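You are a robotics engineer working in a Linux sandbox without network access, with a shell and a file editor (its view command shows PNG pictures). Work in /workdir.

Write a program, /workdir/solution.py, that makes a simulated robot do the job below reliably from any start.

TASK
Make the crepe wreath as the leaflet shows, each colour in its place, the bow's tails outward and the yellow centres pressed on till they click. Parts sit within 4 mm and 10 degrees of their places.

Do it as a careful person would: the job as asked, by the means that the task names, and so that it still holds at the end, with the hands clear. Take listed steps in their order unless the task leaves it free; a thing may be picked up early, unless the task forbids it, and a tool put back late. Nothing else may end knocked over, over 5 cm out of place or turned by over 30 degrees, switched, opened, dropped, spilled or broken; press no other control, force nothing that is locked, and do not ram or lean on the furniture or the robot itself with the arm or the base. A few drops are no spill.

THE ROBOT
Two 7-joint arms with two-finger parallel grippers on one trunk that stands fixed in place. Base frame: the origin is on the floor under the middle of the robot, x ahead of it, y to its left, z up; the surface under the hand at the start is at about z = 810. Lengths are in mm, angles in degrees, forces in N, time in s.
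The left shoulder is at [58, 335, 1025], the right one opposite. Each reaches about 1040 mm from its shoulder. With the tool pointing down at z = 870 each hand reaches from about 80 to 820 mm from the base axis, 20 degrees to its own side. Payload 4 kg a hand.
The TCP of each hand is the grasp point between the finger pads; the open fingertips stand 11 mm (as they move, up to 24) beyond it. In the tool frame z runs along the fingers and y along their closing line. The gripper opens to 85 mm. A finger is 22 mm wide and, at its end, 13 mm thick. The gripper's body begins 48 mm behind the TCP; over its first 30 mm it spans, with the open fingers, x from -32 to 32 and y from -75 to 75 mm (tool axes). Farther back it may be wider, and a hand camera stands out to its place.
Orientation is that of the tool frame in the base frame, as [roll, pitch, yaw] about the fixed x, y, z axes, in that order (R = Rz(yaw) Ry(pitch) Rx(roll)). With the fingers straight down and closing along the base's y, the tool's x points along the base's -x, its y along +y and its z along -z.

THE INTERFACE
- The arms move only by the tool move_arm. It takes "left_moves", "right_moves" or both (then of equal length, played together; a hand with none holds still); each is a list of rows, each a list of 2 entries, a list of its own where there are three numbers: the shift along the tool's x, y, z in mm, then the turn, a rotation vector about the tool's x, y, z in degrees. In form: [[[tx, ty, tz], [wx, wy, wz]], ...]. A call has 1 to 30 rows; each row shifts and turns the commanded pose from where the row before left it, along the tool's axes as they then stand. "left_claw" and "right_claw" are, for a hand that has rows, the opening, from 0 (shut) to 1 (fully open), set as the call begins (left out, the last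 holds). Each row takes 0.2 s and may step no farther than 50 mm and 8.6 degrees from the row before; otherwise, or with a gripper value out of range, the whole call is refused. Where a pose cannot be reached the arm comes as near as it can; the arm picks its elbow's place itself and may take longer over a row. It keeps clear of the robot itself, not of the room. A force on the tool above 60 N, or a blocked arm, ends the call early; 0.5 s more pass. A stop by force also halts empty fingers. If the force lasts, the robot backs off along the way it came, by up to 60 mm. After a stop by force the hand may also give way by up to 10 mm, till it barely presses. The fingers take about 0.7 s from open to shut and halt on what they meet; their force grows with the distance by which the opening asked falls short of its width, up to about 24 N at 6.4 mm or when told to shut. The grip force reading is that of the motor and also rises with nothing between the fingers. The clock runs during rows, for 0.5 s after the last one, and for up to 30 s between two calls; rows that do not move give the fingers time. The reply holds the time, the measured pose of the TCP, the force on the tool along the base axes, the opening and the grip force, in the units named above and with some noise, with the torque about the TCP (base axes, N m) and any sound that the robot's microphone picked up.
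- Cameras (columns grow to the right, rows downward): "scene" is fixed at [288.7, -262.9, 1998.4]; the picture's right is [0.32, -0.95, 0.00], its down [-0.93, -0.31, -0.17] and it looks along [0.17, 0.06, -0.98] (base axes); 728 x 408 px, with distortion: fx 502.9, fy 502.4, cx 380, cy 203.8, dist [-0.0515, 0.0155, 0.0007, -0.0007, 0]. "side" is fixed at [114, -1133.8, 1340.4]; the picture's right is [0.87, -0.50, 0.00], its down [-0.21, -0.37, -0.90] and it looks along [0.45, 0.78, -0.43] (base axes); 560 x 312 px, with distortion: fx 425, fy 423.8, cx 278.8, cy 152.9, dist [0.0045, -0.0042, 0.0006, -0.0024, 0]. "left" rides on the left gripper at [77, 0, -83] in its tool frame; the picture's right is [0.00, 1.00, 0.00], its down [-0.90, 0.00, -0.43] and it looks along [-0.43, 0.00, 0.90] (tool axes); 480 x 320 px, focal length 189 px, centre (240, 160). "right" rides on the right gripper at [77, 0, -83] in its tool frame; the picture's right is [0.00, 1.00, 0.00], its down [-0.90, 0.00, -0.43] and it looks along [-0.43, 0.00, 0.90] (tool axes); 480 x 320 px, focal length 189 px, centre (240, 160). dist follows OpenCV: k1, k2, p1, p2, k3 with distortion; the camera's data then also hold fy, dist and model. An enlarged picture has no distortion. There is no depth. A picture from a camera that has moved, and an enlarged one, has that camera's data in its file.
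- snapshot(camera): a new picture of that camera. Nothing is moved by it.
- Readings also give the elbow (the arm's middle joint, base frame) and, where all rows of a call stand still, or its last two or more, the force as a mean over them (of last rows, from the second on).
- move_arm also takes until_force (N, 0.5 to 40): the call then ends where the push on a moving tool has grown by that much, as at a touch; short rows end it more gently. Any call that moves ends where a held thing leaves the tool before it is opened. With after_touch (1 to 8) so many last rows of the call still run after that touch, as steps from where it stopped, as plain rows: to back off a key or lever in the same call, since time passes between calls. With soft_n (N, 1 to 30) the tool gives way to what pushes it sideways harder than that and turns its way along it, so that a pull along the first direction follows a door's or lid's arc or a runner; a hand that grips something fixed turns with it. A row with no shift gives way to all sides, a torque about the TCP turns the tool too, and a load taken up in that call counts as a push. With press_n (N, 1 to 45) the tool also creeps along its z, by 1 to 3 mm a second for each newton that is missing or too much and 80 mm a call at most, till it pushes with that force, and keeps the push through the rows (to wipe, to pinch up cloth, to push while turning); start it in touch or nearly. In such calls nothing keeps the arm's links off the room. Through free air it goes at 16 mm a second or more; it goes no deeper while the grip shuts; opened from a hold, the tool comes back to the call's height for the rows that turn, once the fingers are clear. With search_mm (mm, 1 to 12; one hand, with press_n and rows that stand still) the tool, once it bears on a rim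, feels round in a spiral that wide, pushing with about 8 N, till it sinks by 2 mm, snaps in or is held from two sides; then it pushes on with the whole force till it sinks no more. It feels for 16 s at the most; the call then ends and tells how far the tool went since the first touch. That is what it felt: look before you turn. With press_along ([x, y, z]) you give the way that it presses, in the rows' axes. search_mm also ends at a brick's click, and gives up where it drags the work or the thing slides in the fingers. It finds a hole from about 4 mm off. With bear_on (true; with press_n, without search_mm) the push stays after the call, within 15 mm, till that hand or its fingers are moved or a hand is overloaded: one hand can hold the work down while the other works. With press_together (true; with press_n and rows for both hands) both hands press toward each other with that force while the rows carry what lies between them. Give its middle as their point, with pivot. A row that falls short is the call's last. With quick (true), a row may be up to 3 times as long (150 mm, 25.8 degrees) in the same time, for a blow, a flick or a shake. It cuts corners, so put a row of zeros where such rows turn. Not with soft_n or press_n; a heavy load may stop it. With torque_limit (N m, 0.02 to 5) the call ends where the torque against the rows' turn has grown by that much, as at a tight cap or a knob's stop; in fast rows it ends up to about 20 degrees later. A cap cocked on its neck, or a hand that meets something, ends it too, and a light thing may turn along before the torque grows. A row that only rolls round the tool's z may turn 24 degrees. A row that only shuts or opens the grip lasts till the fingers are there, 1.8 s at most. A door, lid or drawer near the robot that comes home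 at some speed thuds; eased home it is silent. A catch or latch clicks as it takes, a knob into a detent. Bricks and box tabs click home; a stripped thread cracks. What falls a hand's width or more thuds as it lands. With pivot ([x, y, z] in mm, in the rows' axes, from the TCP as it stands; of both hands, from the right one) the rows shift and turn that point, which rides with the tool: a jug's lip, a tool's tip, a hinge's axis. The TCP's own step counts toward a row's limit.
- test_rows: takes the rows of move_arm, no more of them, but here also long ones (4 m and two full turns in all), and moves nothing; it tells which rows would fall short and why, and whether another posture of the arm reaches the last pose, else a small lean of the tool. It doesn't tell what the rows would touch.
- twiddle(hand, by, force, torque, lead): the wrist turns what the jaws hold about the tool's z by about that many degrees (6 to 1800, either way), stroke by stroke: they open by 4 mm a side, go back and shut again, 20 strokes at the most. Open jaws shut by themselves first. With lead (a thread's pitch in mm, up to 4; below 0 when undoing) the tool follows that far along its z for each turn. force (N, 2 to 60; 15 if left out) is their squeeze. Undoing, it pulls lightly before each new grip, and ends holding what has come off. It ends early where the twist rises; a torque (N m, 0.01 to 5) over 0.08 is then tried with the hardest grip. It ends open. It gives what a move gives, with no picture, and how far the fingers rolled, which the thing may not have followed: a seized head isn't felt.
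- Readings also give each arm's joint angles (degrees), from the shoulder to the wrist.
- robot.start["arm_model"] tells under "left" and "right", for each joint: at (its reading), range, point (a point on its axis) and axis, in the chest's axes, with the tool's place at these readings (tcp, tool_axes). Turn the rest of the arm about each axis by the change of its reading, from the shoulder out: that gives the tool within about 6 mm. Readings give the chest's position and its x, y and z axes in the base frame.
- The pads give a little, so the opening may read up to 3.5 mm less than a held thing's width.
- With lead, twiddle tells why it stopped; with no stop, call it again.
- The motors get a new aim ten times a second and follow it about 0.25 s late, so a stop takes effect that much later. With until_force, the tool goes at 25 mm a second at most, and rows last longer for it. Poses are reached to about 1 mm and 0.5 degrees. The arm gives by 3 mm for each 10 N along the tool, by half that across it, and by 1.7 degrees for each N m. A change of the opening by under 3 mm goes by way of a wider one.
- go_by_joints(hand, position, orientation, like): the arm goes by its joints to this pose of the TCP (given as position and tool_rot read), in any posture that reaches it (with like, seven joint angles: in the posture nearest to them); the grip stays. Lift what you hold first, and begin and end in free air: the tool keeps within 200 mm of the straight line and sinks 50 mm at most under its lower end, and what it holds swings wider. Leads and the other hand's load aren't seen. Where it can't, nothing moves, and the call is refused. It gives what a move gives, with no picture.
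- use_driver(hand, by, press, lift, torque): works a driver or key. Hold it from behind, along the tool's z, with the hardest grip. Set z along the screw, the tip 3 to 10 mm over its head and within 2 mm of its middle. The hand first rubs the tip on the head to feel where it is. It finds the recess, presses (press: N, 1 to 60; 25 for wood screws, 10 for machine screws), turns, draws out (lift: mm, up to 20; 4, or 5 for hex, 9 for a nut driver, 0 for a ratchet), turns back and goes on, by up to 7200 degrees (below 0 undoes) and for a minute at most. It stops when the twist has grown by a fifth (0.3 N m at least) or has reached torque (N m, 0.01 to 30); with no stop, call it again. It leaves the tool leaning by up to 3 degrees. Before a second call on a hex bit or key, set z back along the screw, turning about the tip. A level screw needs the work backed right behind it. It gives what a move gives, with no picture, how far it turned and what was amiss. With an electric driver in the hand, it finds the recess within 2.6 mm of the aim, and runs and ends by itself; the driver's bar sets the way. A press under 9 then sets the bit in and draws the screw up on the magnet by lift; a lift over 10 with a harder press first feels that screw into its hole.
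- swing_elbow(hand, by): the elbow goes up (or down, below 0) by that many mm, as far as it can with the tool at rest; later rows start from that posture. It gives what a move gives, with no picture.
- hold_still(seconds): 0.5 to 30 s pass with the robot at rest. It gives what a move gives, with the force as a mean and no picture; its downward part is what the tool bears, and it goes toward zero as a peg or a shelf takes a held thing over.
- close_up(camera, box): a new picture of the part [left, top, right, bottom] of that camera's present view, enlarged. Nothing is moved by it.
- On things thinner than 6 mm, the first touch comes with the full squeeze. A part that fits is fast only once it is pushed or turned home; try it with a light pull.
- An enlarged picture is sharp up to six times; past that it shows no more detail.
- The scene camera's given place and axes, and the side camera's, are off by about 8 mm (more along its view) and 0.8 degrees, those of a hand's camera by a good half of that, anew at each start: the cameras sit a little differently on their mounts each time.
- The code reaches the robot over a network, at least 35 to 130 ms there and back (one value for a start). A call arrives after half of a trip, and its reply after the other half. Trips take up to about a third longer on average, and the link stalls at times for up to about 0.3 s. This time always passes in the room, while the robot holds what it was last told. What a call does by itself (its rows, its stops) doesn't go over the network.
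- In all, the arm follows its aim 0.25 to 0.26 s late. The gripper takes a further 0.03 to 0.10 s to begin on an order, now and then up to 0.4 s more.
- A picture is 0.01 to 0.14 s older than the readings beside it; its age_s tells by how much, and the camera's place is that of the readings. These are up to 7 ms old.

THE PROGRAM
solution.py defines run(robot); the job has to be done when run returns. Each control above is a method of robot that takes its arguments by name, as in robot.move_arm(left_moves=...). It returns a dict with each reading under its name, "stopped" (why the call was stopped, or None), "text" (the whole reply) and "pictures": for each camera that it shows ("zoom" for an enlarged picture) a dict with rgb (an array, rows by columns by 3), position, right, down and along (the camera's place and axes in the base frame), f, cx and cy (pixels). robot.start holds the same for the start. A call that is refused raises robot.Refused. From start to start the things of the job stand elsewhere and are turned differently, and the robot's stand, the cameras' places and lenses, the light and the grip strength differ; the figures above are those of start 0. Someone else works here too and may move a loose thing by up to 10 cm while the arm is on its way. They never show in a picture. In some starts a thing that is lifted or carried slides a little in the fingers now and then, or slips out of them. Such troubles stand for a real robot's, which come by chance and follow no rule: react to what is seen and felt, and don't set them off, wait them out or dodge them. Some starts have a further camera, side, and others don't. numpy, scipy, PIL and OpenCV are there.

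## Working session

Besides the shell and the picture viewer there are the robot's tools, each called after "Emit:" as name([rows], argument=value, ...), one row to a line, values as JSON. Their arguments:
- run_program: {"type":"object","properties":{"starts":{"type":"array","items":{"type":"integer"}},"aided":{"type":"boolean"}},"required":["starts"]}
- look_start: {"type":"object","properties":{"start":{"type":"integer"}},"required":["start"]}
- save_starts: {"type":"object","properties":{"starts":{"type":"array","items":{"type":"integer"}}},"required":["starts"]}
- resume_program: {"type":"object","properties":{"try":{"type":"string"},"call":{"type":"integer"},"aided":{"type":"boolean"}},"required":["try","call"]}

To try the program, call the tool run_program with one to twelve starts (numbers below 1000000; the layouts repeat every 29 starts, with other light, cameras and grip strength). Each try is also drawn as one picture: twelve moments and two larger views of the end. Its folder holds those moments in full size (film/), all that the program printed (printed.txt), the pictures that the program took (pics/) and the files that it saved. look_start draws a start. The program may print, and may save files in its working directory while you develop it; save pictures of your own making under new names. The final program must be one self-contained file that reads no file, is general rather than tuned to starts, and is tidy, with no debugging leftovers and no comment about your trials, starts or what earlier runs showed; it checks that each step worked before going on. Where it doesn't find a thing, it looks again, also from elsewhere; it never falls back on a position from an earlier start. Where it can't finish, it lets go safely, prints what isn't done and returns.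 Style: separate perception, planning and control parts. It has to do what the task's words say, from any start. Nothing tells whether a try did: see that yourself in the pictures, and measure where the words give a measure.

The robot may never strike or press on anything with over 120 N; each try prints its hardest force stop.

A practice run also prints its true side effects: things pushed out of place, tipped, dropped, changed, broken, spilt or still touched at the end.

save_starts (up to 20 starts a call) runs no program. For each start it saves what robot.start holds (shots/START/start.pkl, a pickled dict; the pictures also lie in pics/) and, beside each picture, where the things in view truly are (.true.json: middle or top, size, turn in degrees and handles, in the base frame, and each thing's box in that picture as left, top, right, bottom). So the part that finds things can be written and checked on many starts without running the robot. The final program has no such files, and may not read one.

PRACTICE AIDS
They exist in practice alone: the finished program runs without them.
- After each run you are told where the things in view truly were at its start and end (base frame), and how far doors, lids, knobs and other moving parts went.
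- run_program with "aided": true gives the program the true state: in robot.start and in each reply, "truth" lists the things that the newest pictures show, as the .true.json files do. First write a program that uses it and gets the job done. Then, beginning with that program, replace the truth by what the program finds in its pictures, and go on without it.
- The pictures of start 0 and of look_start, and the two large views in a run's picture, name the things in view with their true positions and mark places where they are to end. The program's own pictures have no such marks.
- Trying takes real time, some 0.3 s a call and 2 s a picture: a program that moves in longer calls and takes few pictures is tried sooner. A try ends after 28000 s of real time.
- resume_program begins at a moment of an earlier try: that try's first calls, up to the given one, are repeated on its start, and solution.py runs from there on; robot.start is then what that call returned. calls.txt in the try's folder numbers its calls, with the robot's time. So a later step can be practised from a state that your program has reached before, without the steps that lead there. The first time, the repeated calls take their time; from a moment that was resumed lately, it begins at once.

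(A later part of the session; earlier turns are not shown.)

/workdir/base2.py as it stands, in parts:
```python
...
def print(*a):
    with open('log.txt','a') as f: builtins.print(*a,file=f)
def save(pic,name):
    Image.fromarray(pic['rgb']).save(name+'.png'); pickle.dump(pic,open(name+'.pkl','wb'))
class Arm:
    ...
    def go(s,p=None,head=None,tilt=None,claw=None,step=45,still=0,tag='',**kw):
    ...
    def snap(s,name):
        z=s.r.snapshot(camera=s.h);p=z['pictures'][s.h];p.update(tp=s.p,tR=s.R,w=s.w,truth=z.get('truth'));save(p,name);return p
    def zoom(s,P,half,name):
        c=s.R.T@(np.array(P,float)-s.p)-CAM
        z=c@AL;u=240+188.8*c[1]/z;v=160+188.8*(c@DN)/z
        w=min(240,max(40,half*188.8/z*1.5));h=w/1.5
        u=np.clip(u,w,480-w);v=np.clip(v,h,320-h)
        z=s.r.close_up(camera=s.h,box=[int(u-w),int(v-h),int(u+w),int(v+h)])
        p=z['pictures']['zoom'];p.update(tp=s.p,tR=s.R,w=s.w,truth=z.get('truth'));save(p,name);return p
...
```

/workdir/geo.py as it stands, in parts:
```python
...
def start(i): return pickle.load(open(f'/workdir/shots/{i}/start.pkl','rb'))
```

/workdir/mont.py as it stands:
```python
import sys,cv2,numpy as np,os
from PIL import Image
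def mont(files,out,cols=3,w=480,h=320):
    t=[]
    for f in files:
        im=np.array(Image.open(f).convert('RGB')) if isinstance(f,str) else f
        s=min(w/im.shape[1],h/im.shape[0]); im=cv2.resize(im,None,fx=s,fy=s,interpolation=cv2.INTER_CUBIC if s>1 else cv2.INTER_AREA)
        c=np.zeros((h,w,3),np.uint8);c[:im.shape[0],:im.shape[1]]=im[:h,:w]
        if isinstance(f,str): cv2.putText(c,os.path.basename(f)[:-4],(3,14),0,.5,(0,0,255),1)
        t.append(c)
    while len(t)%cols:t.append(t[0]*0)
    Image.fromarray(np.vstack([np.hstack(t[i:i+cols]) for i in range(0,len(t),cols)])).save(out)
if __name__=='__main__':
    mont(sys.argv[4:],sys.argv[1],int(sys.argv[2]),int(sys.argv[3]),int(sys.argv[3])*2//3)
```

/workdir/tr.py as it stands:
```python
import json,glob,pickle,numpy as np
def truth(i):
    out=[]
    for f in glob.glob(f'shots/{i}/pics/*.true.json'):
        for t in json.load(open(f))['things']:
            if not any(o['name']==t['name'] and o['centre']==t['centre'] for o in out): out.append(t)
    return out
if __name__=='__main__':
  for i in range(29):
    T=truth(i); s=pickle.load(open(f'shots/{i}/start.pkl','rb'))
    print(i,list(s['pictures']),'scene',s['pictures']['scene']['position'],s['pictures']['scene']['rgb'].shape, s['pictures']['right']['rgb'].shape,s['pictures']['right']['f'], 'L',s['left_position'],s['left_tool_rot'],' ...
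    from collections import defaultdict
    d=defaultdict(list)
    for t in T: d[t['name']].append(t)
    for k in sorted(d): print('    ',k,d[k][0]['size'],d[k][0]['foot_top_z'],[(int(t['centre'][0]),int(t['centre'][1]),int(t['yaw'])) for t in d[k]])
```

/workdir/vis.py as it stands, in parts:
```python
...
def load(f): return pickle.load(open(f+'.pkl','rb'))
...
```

View /workdir/m.png

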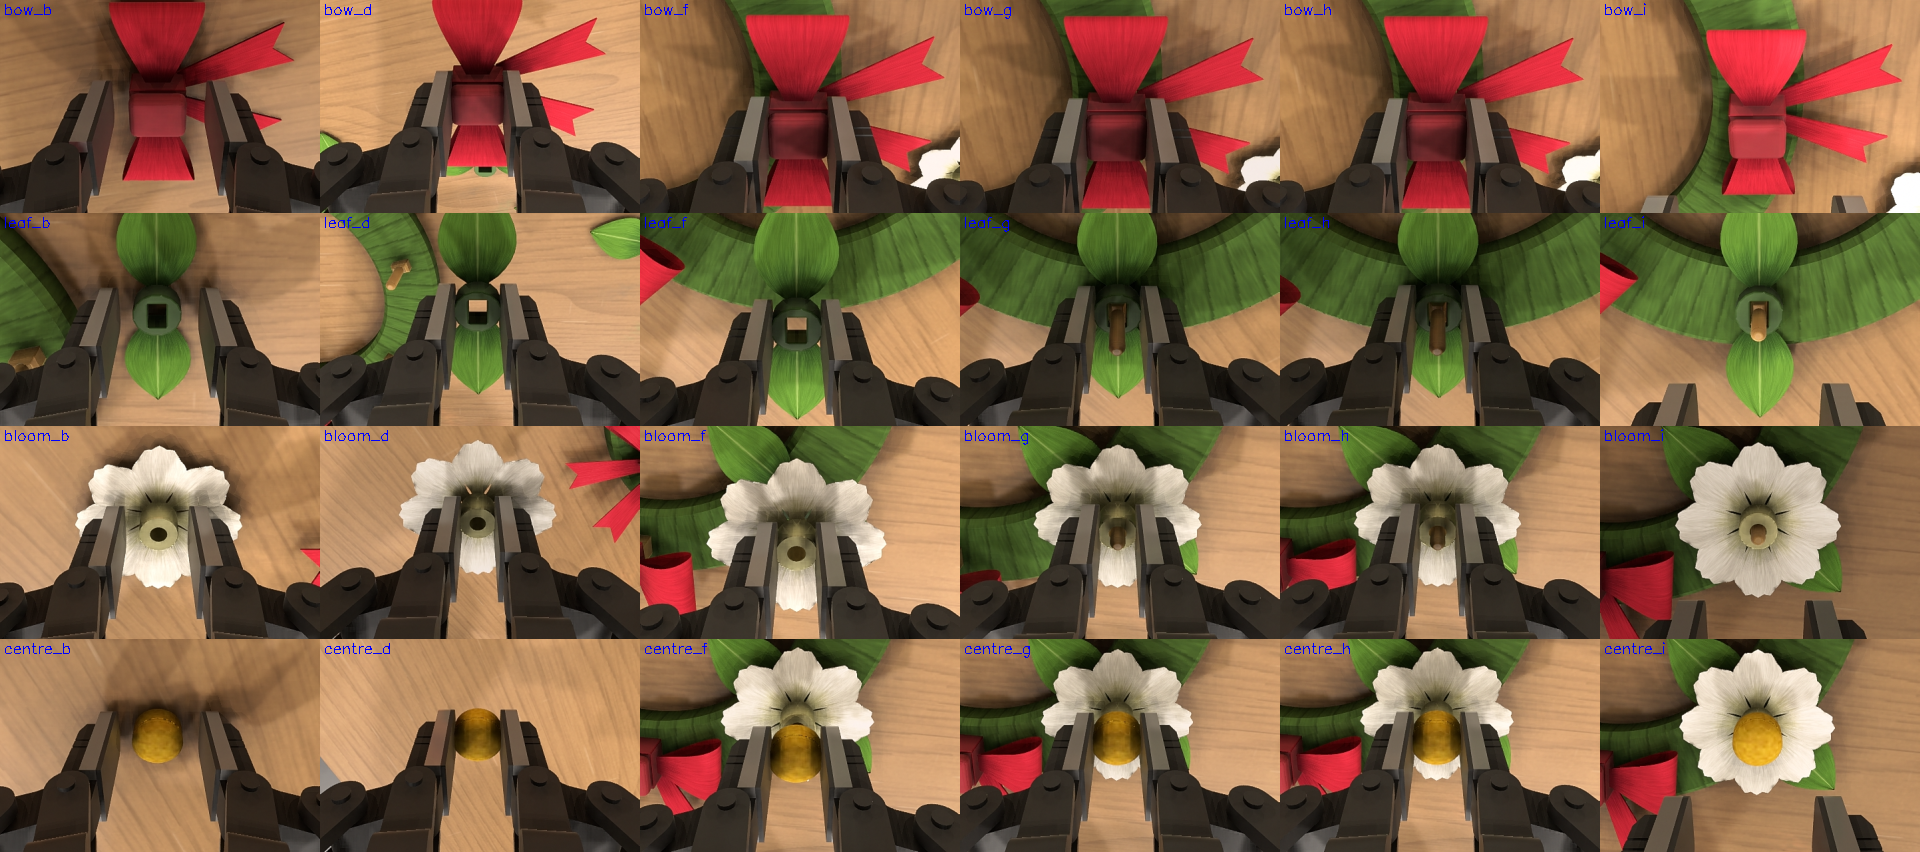

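```bash
cd /workdir; grep -v '^\(left_\|right\|chest\|clock\|stopped\|\[{\|{\)' runs/008_start17/log.txt | cut -c1-150; head -12 runs/008_start17/calls.txt | cut -c1-400; ls runs/008_start17/pics | head -5
```

```text
 l [ 279.7  479.5 1118.9] 10 0 err [-0.3 -0.5 -1.1] [-0.18 -0.13  0.1 ] F [0.1, -0.7, -0.9] T [-0.02, -0.01, 0.0] w 85.1 0.1 None 5.4 
bow r [ 669.7 -355.9  931.2] 84 0 err [0.21 1.15 1.2 ] [-0.1   0.01 -0.  ] F [-1.1, 0.3, -0.1] T [0.01, 0.01, -0.01] w 37.9 0.0 None 9.0 
 r [ 670.2 -357.   861.1] 84 0 err [0.71 0.05 1.1 ] [-0.1   0.01 -0.  ] F [-0.1, -0.5, 0.4] T [0.01, 0.02, -0.01] w 37.9 0.0 None 10.2 
down r [ 669.3 -357.7  837.4] 84 0 err [-0.19 -0.65 -1.7 ] [-0.05  0.11 -0.  ] F [-0.1, 0.6, 0.9] T [0.01, 0.0, -0.02] w 37.9 0.1 None 12.4 
 r [ 669.4 -357.5  837.9] 84 0 err [-0.03 -0.23 -0.63] [-0.06  0.01 -0.  ] F [0.3, -0.6, -0.2] T [0.01, 0.01, -0.03] w 37.9 0.0 None 13.3 
grip r [ 669.4 -357.5  837.9] 84 0 err [-0.03 -0.23 -0.63] [-0.06  0.01 -0.  ] F [0.4, -0.7, 0.2] T [0.0, 0.02, -0.01] w 22.1 40.1 None 15.3 
lift r [ 669.6 -357.3  918.6] 84 0 err [ 0.17 -0.03  0.07] [-0.06  0.01 -0.  ] F [0.7, 0.0, 0.3] T [-0.01, 0.01, -0.04] w 22.1 39.9 None 16.9 
 r [ 456.9 -101.1  911.3] -270 0 err [-1.1 -1.1 -0.6] [-0.   0.   0.2] F [-0.9, 0.0, 0.7] T [0.03, -0.02, -0.01] w 22.1 40.3 None 19.7 
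over r [458.4 -98.8 868. ] -270 0 err [0.4 1.2 0.1] [-0.   0.   0.2] F [-0.3, -0.4, -0.3] T [0.0, 0.02, 0.01] w 22.1 39.5 None 21.0 
insert r [ 458.4 -100.2  862.4] -270 0 err [ 0.4 -0.2 12.5] [-0.    0.    0.15] F [-0.5, 0.3, 0.4] T [-0.01, 0.01, 0.02] w 22.1 39.6 stopped in row 6 
  gap 10.5
 r [ 458.4 -100.1  862.4] -270 0 err [0.  0.1 0. ] [-0.    0.    0.15] F [0.3, 0.5, -0.2] T [0.01, -0.01, 0.02] w 22.1 39.4 None 24.1 
press r [ 459.  -100.   851.8] -270 0 err [  0.6   0.2 -10.6] [-0.1  -0.    0.05] F [-2.8, -0.2, 7.4] T [-0.12, 0.06, -0.03] w 22.1 39.9 None 26.6 
  gap -0.10000000000002274
 r [ 459.  -100.   851.8] -270 0 err [0. 0. 0.] [-0.1  -0.    0.15] F [-2.8, -0.5, 8.1] T [-0.1, 0.08, -0.03] w 22.1 39.6 None 27.7 
open r [ 458.8 -100.1  851.8] -270 0 err [-0.2 -0.1  0. ] [ 0.   -0.    0.15] F [-0.9, 0.9, 0.1] T [0.02, 0.0, -0.02] w 38.1 0.1 None 29.7 
 r [458.5 -99.3 927.6] -270 0 err [-0.5  0.7 -4.2] [ 0.   -0.    0.15] F [0.4, 0.3, -0.6] T [-0.01, 0.0, 0.04] w 37.9 0.1 None 31.1 
leaf r [ 516.1 -345.6  927.7] 285 0 err [-0.9 -0.6 -2.3] [ 0.19  0.05 -0.1 ] F [0.7, -0.5, -0.3] T [0.0, -0.01, 0.0] w 34.0 0.1 None 36.5 
 r [ 518.3 -345.4  858.3] 285 0 err [ 1.3 -0.4 -1.7] [ 0.17  0.15 -0.1 ] F [0.2, -0.4, -0.5] T [0.02, -0.01, 0.0] w 34.4 0.1 None 37.7 
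down r [ 516.5 -344.5  834.6] 285 0 err [-0.5  0.5 -1. ] [ 0.16  0.02 -0.08] F [-0.4, 0.3, -0.1] T [0.02, 0.04, 0.02] w 33.9 0.1 None 39.9 
 r [ 516.3 -344.5  834.7] 285 0 err [-0.56  0.36 -0.63] [ 0.16  0.02 -0.08] F [0.7, 0.3, 0.8] T [0.01, 0.04, 0.03] w 33.9 0.0 None 40.9 
grip r [ 516.3 -344.4  834.7] 285 0 err [-0.56  0.46 -0.63] [ 0.16  0.02 -0.08] F [-0.3, 0.6, -0.3] T [-0.01, -0.02, -0.01] w 20.2 40.3 None 42.8 
lift r [ 516.6 -345.   915.2] 285 0 err [-0.26 -0.14 -0.13] [ 0.16  0.02 -0.08] F [0.7, 0.2, -0.5] T [-0.01, -0.01, -0.02] w 20.2 39.9 None 44.4 
 r [ 495.7 -177.6  908.7] 51 0 err [0.05 0.58 0.  ] [ 0.16 -0.13 -0.23] F [0.0, -0.2, -0.2] T [0.0, 0.01, 0.01] w 20.2 40.2 None 48.8 
over r [ 495.4 -177.7  881.4] 51 0 err [-0.25  0.48 -0.3 ] [ 0.09 -0.2  -0.23] F [0.0, -0.1, 0.0] T [0.01, 0.0, 0.01] w 20.2 39.8 None 50.1 
insert r [ 495.4 -178.2  848.3] 51 0 err [-0.25 -0.02  1.6 ] [ 0.08 -0.17 -0.19] F [-1.0, -0.6, 3.3] T [-0.02, 0.04, 0.03] w 20.2 39.7 None 54.6 
  gap -0.40000000000009095
 r [ 495.4 -178.2  848.3] 51 0 err [-0.2  -0.01  1.27] [ 0.08 -0.17 -0.19] F [0.0, 0.1, 3.3] T [-0.02, 0.01, -0.02] w 20.2 39.6 None 55.7 
press r [ 495.5 -178.2  848.3] 51 0 err [-0.1  -0.01  1.27] [ 0.08 -0.17 -0.19] F [-1.6, -0.1, 8.1] T [-0.03, 0.11, -0.06] w 20.2 39.1 None 58.1 
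  gap -0.40000000000009095
 r [ 495.5 -178.2  848.3] 51 0 err [0. 0. 0.] [ 0.08 -0.17 -0.19] F [-1.7, -2.0, 8.0] T [-0.05, 0.11, 0.02] w 20.2 40.2 None 59.3 
open r [ 495.3 -178.2  848.3] 51 0 err [-0.2  0.   0. ] [ 0.14 -0.09 -0.19] F [-0.4, 0.6, -0.2] T [-0.05, 0.0, 0.01] w 34.3 0.1 None 61.3 
 r [ 494.6 -178.7  926.1] 51 0 err [-0.9 -0.5 -2.2] [ 0.08 -0.17 -0.19] F [0.1, 0.4, -0.3] T [-0.03, 0.01, -0.02] w 34.3 0.1 None 62.7 
bloom r [377.3 -14.2 928.2] 64 0 err [-0.7 -0.2 -1.8] [-0.09 -0.18 -0.1 ] F [-0.2, 0.2, -0.4] T [0.01, -0.03, 0.04] w 25.9 0.1 None 64.9 
 r [377.4 -12.9 858.7] 64 0 err [-0.6  1.1 -1.3] [-0.13 -0.05 -0.1 ] F [0.0, -1.1, 0.4] T [0.04, -0.02, 0.02] w 25.9 0.0 None 66.2 
down r [378.3 -13.9 840.6] 64 0 err [0.3 0.1 1.5] [-0.07 -0.17 -0.08] F [-1.2, -0.2, 1.2] T [0.02, 0.0, 0.05] w 25.9 0.0 stopped in row 7 (right hand)
 r [378.3 -13.8 840.6] 64 0 err [0.  0.1 0. ] [-0.07 -0.17 -0.08] F [0.1, -0.2, 0.3] T [0.02, 0.02, 0.02] w 25.9 0.0 None 69.5 
grip r [378.3 -13.7 840.7] 64 0 err [0.  0.2 0.1] [-0.07 -0.17 -0.08] F [-0.1, 0.0, 0.6] T [0.02, -0.01, 0.02] w 15.6 40.1 None 71.5 
lift r [378.1 -13.3 921. ] 64 0 err [-0.2  0.6  0.4] [-0.07 -0.17 -0.08] F [0.3, 0.0, 0.6] T [-0.03, 0.0, 0.01] w 15.6 39.4 None 73.1 
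 r [ 496.  -178.6  914.3] 6 0 err [ 0.35 -0.42 -0.4 ] [-0.08 -0.21 -0.03] F [-0.9, -0.3, 0.3] T [0.0, 0.02, 0.01] w 15.6 39.7 None 75.9 
over r [ 495.6 -178.3  887.2] 6 0 err [-0.05 -0.12 -0.5 ] [-0.11  0.09 -0.03] F [0.0, 0.5, 0.4] T [-0.03, 0.01, 0.01] w 15.6 40.1 None 77.3 
insert r [ 495.7 -178.4  863.8] 6 0 err [ 0.05 -0.22  2.1 ] [-0.09  0.07 -0.02] F [0.7, 0.2, -0.1] T [-0.02, 0.0, 0.01] w 15.6 39.4 stopped in row 13 
  gap 0.09999999999990905
 r [ 495.8 -178.3  863.8] 6 0 err [0.1 0.1 0. ] [-0.09  0.07 -0.02] F [0.1, 0.3, -0.3] T [-0.01, -0.01, -0.01] w 15.6 39.6 None 82.0 
press r [ 496.2 -178.2  863.7] 6 0 err [ 0.5  0.2 -0.1] [-0.08 -0.02 -0.02] F [-2.1, 0.3, 8.0] T [-0.04, 0.04, -0.03] w 15.6 40.1 None 84.4 
  gap 0.0
 r [ 496.4 -178.2  863.6] 6 0 err [ 0.2  0.  -0.1] [-0.08 -0.02 -0.02] F [-0.7, -0.3, 8.4] T [-0.03, 0.07, 0.02] w 15.6 39.6 None 85.6 
open r [ 496.2 -178.3  863.7] 6 0 err [ 0.  -0.1  0. ] [-0.09  0.07 -0.02] F [0.8, -0.1, 0.4] T [0.01, 0.01, 0.03] w 26.3 0.1 None 87.6 
 r [ 495.6 -178.   939.3] 6 0 err [-0.6  0.2 -4.4] [-0.09  0.07 -0.02] F [-0.6, -0.4, 0.5] T [-0.03, 0.0, -0.02] w 26.3 0.1 None 89.0 
centre r [659.5  38.4 929.7] 390 0 err [-41.5 -52.6  -0.3] [ 0.14 -0.04 -4.6 ] F [0.3, -0.4, 0.8] T [0.01, 0.03, -0.03] w 34.3 0.0 None 92.1 
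 r [661.4  41.1 924.2] 390 0 err [-39.6 -49.9  64.2] [ 0.36 -0.26 -4.6 ] F [-0.3, -0.4, 0.5] T [0.02, -0.02, 0.01] w 34.3 0.1 None 93.6 
down r [669.3  51.4 899.8] 390 0 err [-31.7 -39.6  63.7] [ 0.69 -1.1  -4.6 ] F [-0.8, 0.4, -0.6] T [0.02, -0.02, -0.03] w 34.3 0.0 None 98.5 
 r [669.5  51.1 899.7] 390 0 err [ 0.2 -0.3 -0.1] [ 0.78 -1.06 -4.6 ] F [0.3, -0.3, 1.0] T [-0.03, 0.02, -0.01] w 34.3 0.2 None 99.4 
grip r [669.5  51.1 899.8] 390 0 err [ 0.2 -0.3  0. ] [ 0.78 -1.06 -4.6 ] F [0.0, -0.1, 0.7] T [0.0, -0.01, -0.01] w 0.0 31.9 None 101.4 
lift r [667.1  49.5 919.1] 390 0 err [ -2.2  -1.9 -60.7] [ 0.93 -1.55 -4.5 ] F [0.4, 0.3, -0.4] T [0.0, -0.06, 0.02] w 0.0 32.4 None 104.0 
 r [ 477.  -166.   964.1] 366 0 err [-18.65  12.18  -9.7 ] [ 1.11 -1.52 -4.61] F [-0.5, 0.3, -0.9] T [0.0, -0.04, 0.01] w 0.0 32.3 None 107.6 
over r [ 494.9 -179.7  946.9] 366 0 err [-0.75 -1.52  0.1 ] [ 1.01 -1.43 -4.52] F [-0.2, 0.3, 0.4] T [-0.02, 0.01, 0.01] w 0.0 32.6 None 108.9 
insert r [ 496.7 -177.5  934.4] 366 0 err [1.05 0.68 0.6 ] [ 0.85 -1.22 -3.94] F [0.2, -0.2, 0.5] T [-0.02, 0.02, -0.02] w 0.0 32.3 None 111.1 
  gap -1.3999999999999773
 r [ 496.7 -177.6  934.5] 366 0 err [0.7  0.35 0.5 ] [ 0.85 -1.22 -3.94] F [0.4, 0.0, 1.1] T [0.02, 0.0, 0.01] w 0.0 31.5 None 112.3 
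press r [ 497.7 -176.3  886.1] 366 0 err [  1.7    1.65 -47.9 ] [ 0.85 -1.22 -3.94] F [0.3, -0.4, -0.9] T [0.0, 0.01, 0.0] w 0.0 32.4 None 114.7 
  gap -49.69999999999993
 r [ 497.9 -176.1  886.5] 366 0 err [0.2 0.2 0.4] [ 0.85 -1.22 -3.94] F [0.7, 0.5, 0.1] T [-0.03, 0.0, -0.02] w 0.0 32.4 None 115.9 
open r [ 497.9 -176.1  886.5] 366 0 err [0.2 0.2 0.4] [ 0.85 -1.22 -3.94] F [0.9, 0.1, -0.1] T [-0.03, 0.01, -0.02] w 34.1 0.1 None 117.7 
 r [ 495.8 -178.3  967.1] 366 0 err [-1.9 -2.   1. ] [ 0.96 -1.31 -3.94] F [0.3, -0.1, 1.1] T [0.01, 0.02, -0.05] w 34.1 0.0 None 119.1 
1 5.4 s move_arm
2 9.0 s move_arm
3 9.1 s close_up
4 10.2 s move_arm
5 12.4 s move_arm
6 13.3 s move_arm
7 13.4 s close_up
8 15.3 s move_arm
9 15.4 s close_up
10 16.9 s move_arm
11 17.0 s close_up
12 19.7 s move_arm
000_left.json
000_left.png
000_right.json
000_right.png
000_scene.json
```

```bash
cd /workdir; ls runs/005_* | head -30; ls -d runs/005*; python3 mont.py m.png 4 480 $(for s in 5 13 12; do for h in left right; do for k in 0 1; do echo runs/006_start$s/${h}_sur$k.png; done; done; done); python3 -c "
from vis import *
for h in ('left','right'):
  for k in range(3):
    p=load(f'runs/006_start5/{h}_sur{k}');print(p['tp'],p['position'],p['along'])"
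```

```text
runs/005_start0:
calls.txt
film
film.png
left_cal0.pkl
left_cal0.png
left_cal1.pkl
left_cal1.png
left_cal2.pkl
left_cal2.png
left_cal3.pkl
left_cal3.png
left_cal4.pkl
left_cal4.png
left_cal5.pkl
left_cal5.png
left_fing.pkl
left_fing.png
left_sur0.pkl
left_sur0.png
left_sur1.pkl
left_sur1.png
pics
printed.txt
right_cal0.pkl
right_cal0.png
right_cal1.pkl
right_cal1.png
right_cal2.pkl
right_cal2.png
runs/005_start0
runs/005_start3
runs/005_start5
runs/005_start6
[ 470.1   98.9 1176.7] [ 485.6   98.  1287.8] [ 0.161  0.008 -0.987]
[ 331.   330.5 1179.5] [ 373.4  330.8 1283.3] [-0.089 -0.003 -0.996]
[ 470.1  551.5 1180.1] [ 485.2  550.9 1291.3] [ 0.161  0.006 -0.987]
[ 468.9 -100.2 1180.2] [ 483.6 -100.7 1288.8] [ 0.163  0.003 -0.987]
[ 329.3 -328.7 1179.7] [ 370.5 -329.8 1280.8] [-0.087  0.005 -0.996]
[ 471.6 -552.7 1180.2] [ 486.8 -552.6 1288.7] [ 0.157 -0.002 -0.988]
```

View /workdir/m.png

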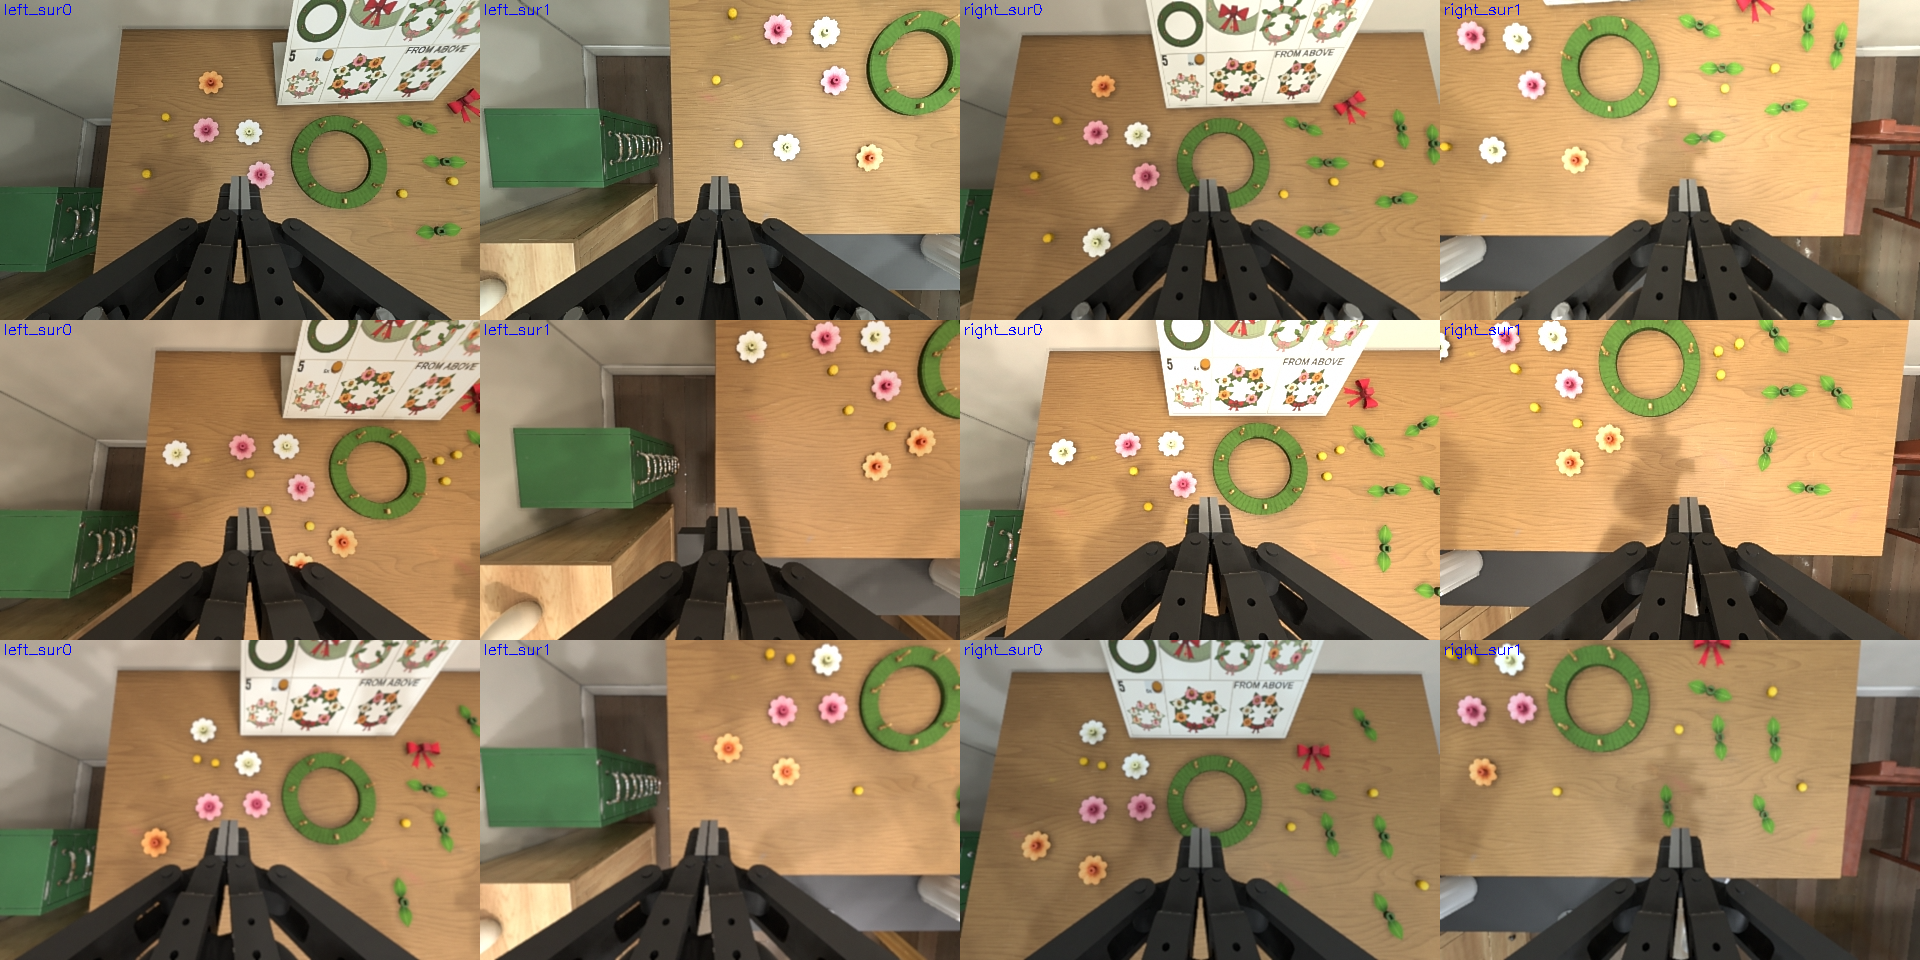

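```bash
cd /workdir; python3 - <<'E'
from tr import *
for i in range(29):
    T=truth(i);r=[t for t in T if 'ring' in t['name']][0]
    print(i,r['centre'][:2],r['yaw'],end=' | ')
E
cat > e2.py <<'E'
def run(robot):
    L=Arm(robot,'left');R=Arm(robot,'right')
    T=robot.start['truth']
    ring=[t for t in T if t['name']=='wreath ring'][0]
    L.go([400,400,1180],0,25,claw=1)
    for A,sg in ((R,-1),(L,1)):
        A.go([440,sg*120,1190],0,35,claw=1,still=2);A.snap(f'{A.h}_sur0')
        for n,box in (('fa',[80,165,230,265]),('fb',[250,165,400,265]),('fc',[110,150,370,320])):
            p=robot.close_up(camera=A.h,box=box)['pictures']['zoom'];p.update(tp=A.p,tR=A.R,w=A.w);save(p,f'{A.h}_{n}')
        A.go([470,sg*120,1190],0,58,still=2);A.snap(f'{A.h}_sur3')
        if A is R: A.zoom([ring['centre'][0]+175,ring['centre'][1]-110,875],70,'panel')
        A.go([340,sg*170,1190],0,15,still=2);A.snap(f'{A.h}_sur1')
        A.go([460,sg*520,1190],0,32,still=2);A.snap(f'{A.h}_sur2')
E
cat base2.py e2.py > solution.py
```

```text
0 [544.0, -205.0] -92.0 | 1 [575.0, -302.0] -93.0 | 2 [658.0, -200.0] -90.0 | 3 [436.0, -181.0] 8.0 | 4 [645.0, -269.0] -2.0 | 5 [558.0, -150.0] -90.0 | 6 [612.0, -85.0] -88.0 | 7 [571.0, -280.0] -176.0 | 8 [714.0, -176.0] -90.0 | 9 [558.0, -150.0] -90.0 | 10 [561.0, -324.0] -81.0 | 11 [688.0, -194.0] -97.0 | 12 [569.0, -137.0] -87.0 | 13 [598.0, -246.0] -88.0 | 14 [660.0, -179.0] 0.0 | 15 [673.0, -292.0] -88.0 | 16 [623.0, -231.0] 9.0 | 17 [558.0, -100.0] -90.0 | 18 [566.0, -176.0] -171.0 | 19 [580.0, -136.0] -94.0 | 20 [658.0, -200.0] -90.0 | 21 [452.0, -170.0] 178.0 | 22 [550.0, -244.0] -89.0 | 23 [608.0, -200.0] -90.0 | 24 [389.0, -253.0] 153.0 | 25 [580.0, -151.0] -87.0 | 26 [392.0, -330.0] 83.0 | 27 [558.0, -250.0] -90.0 | 28 [566.0, -214.0] -102.0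 | 
```

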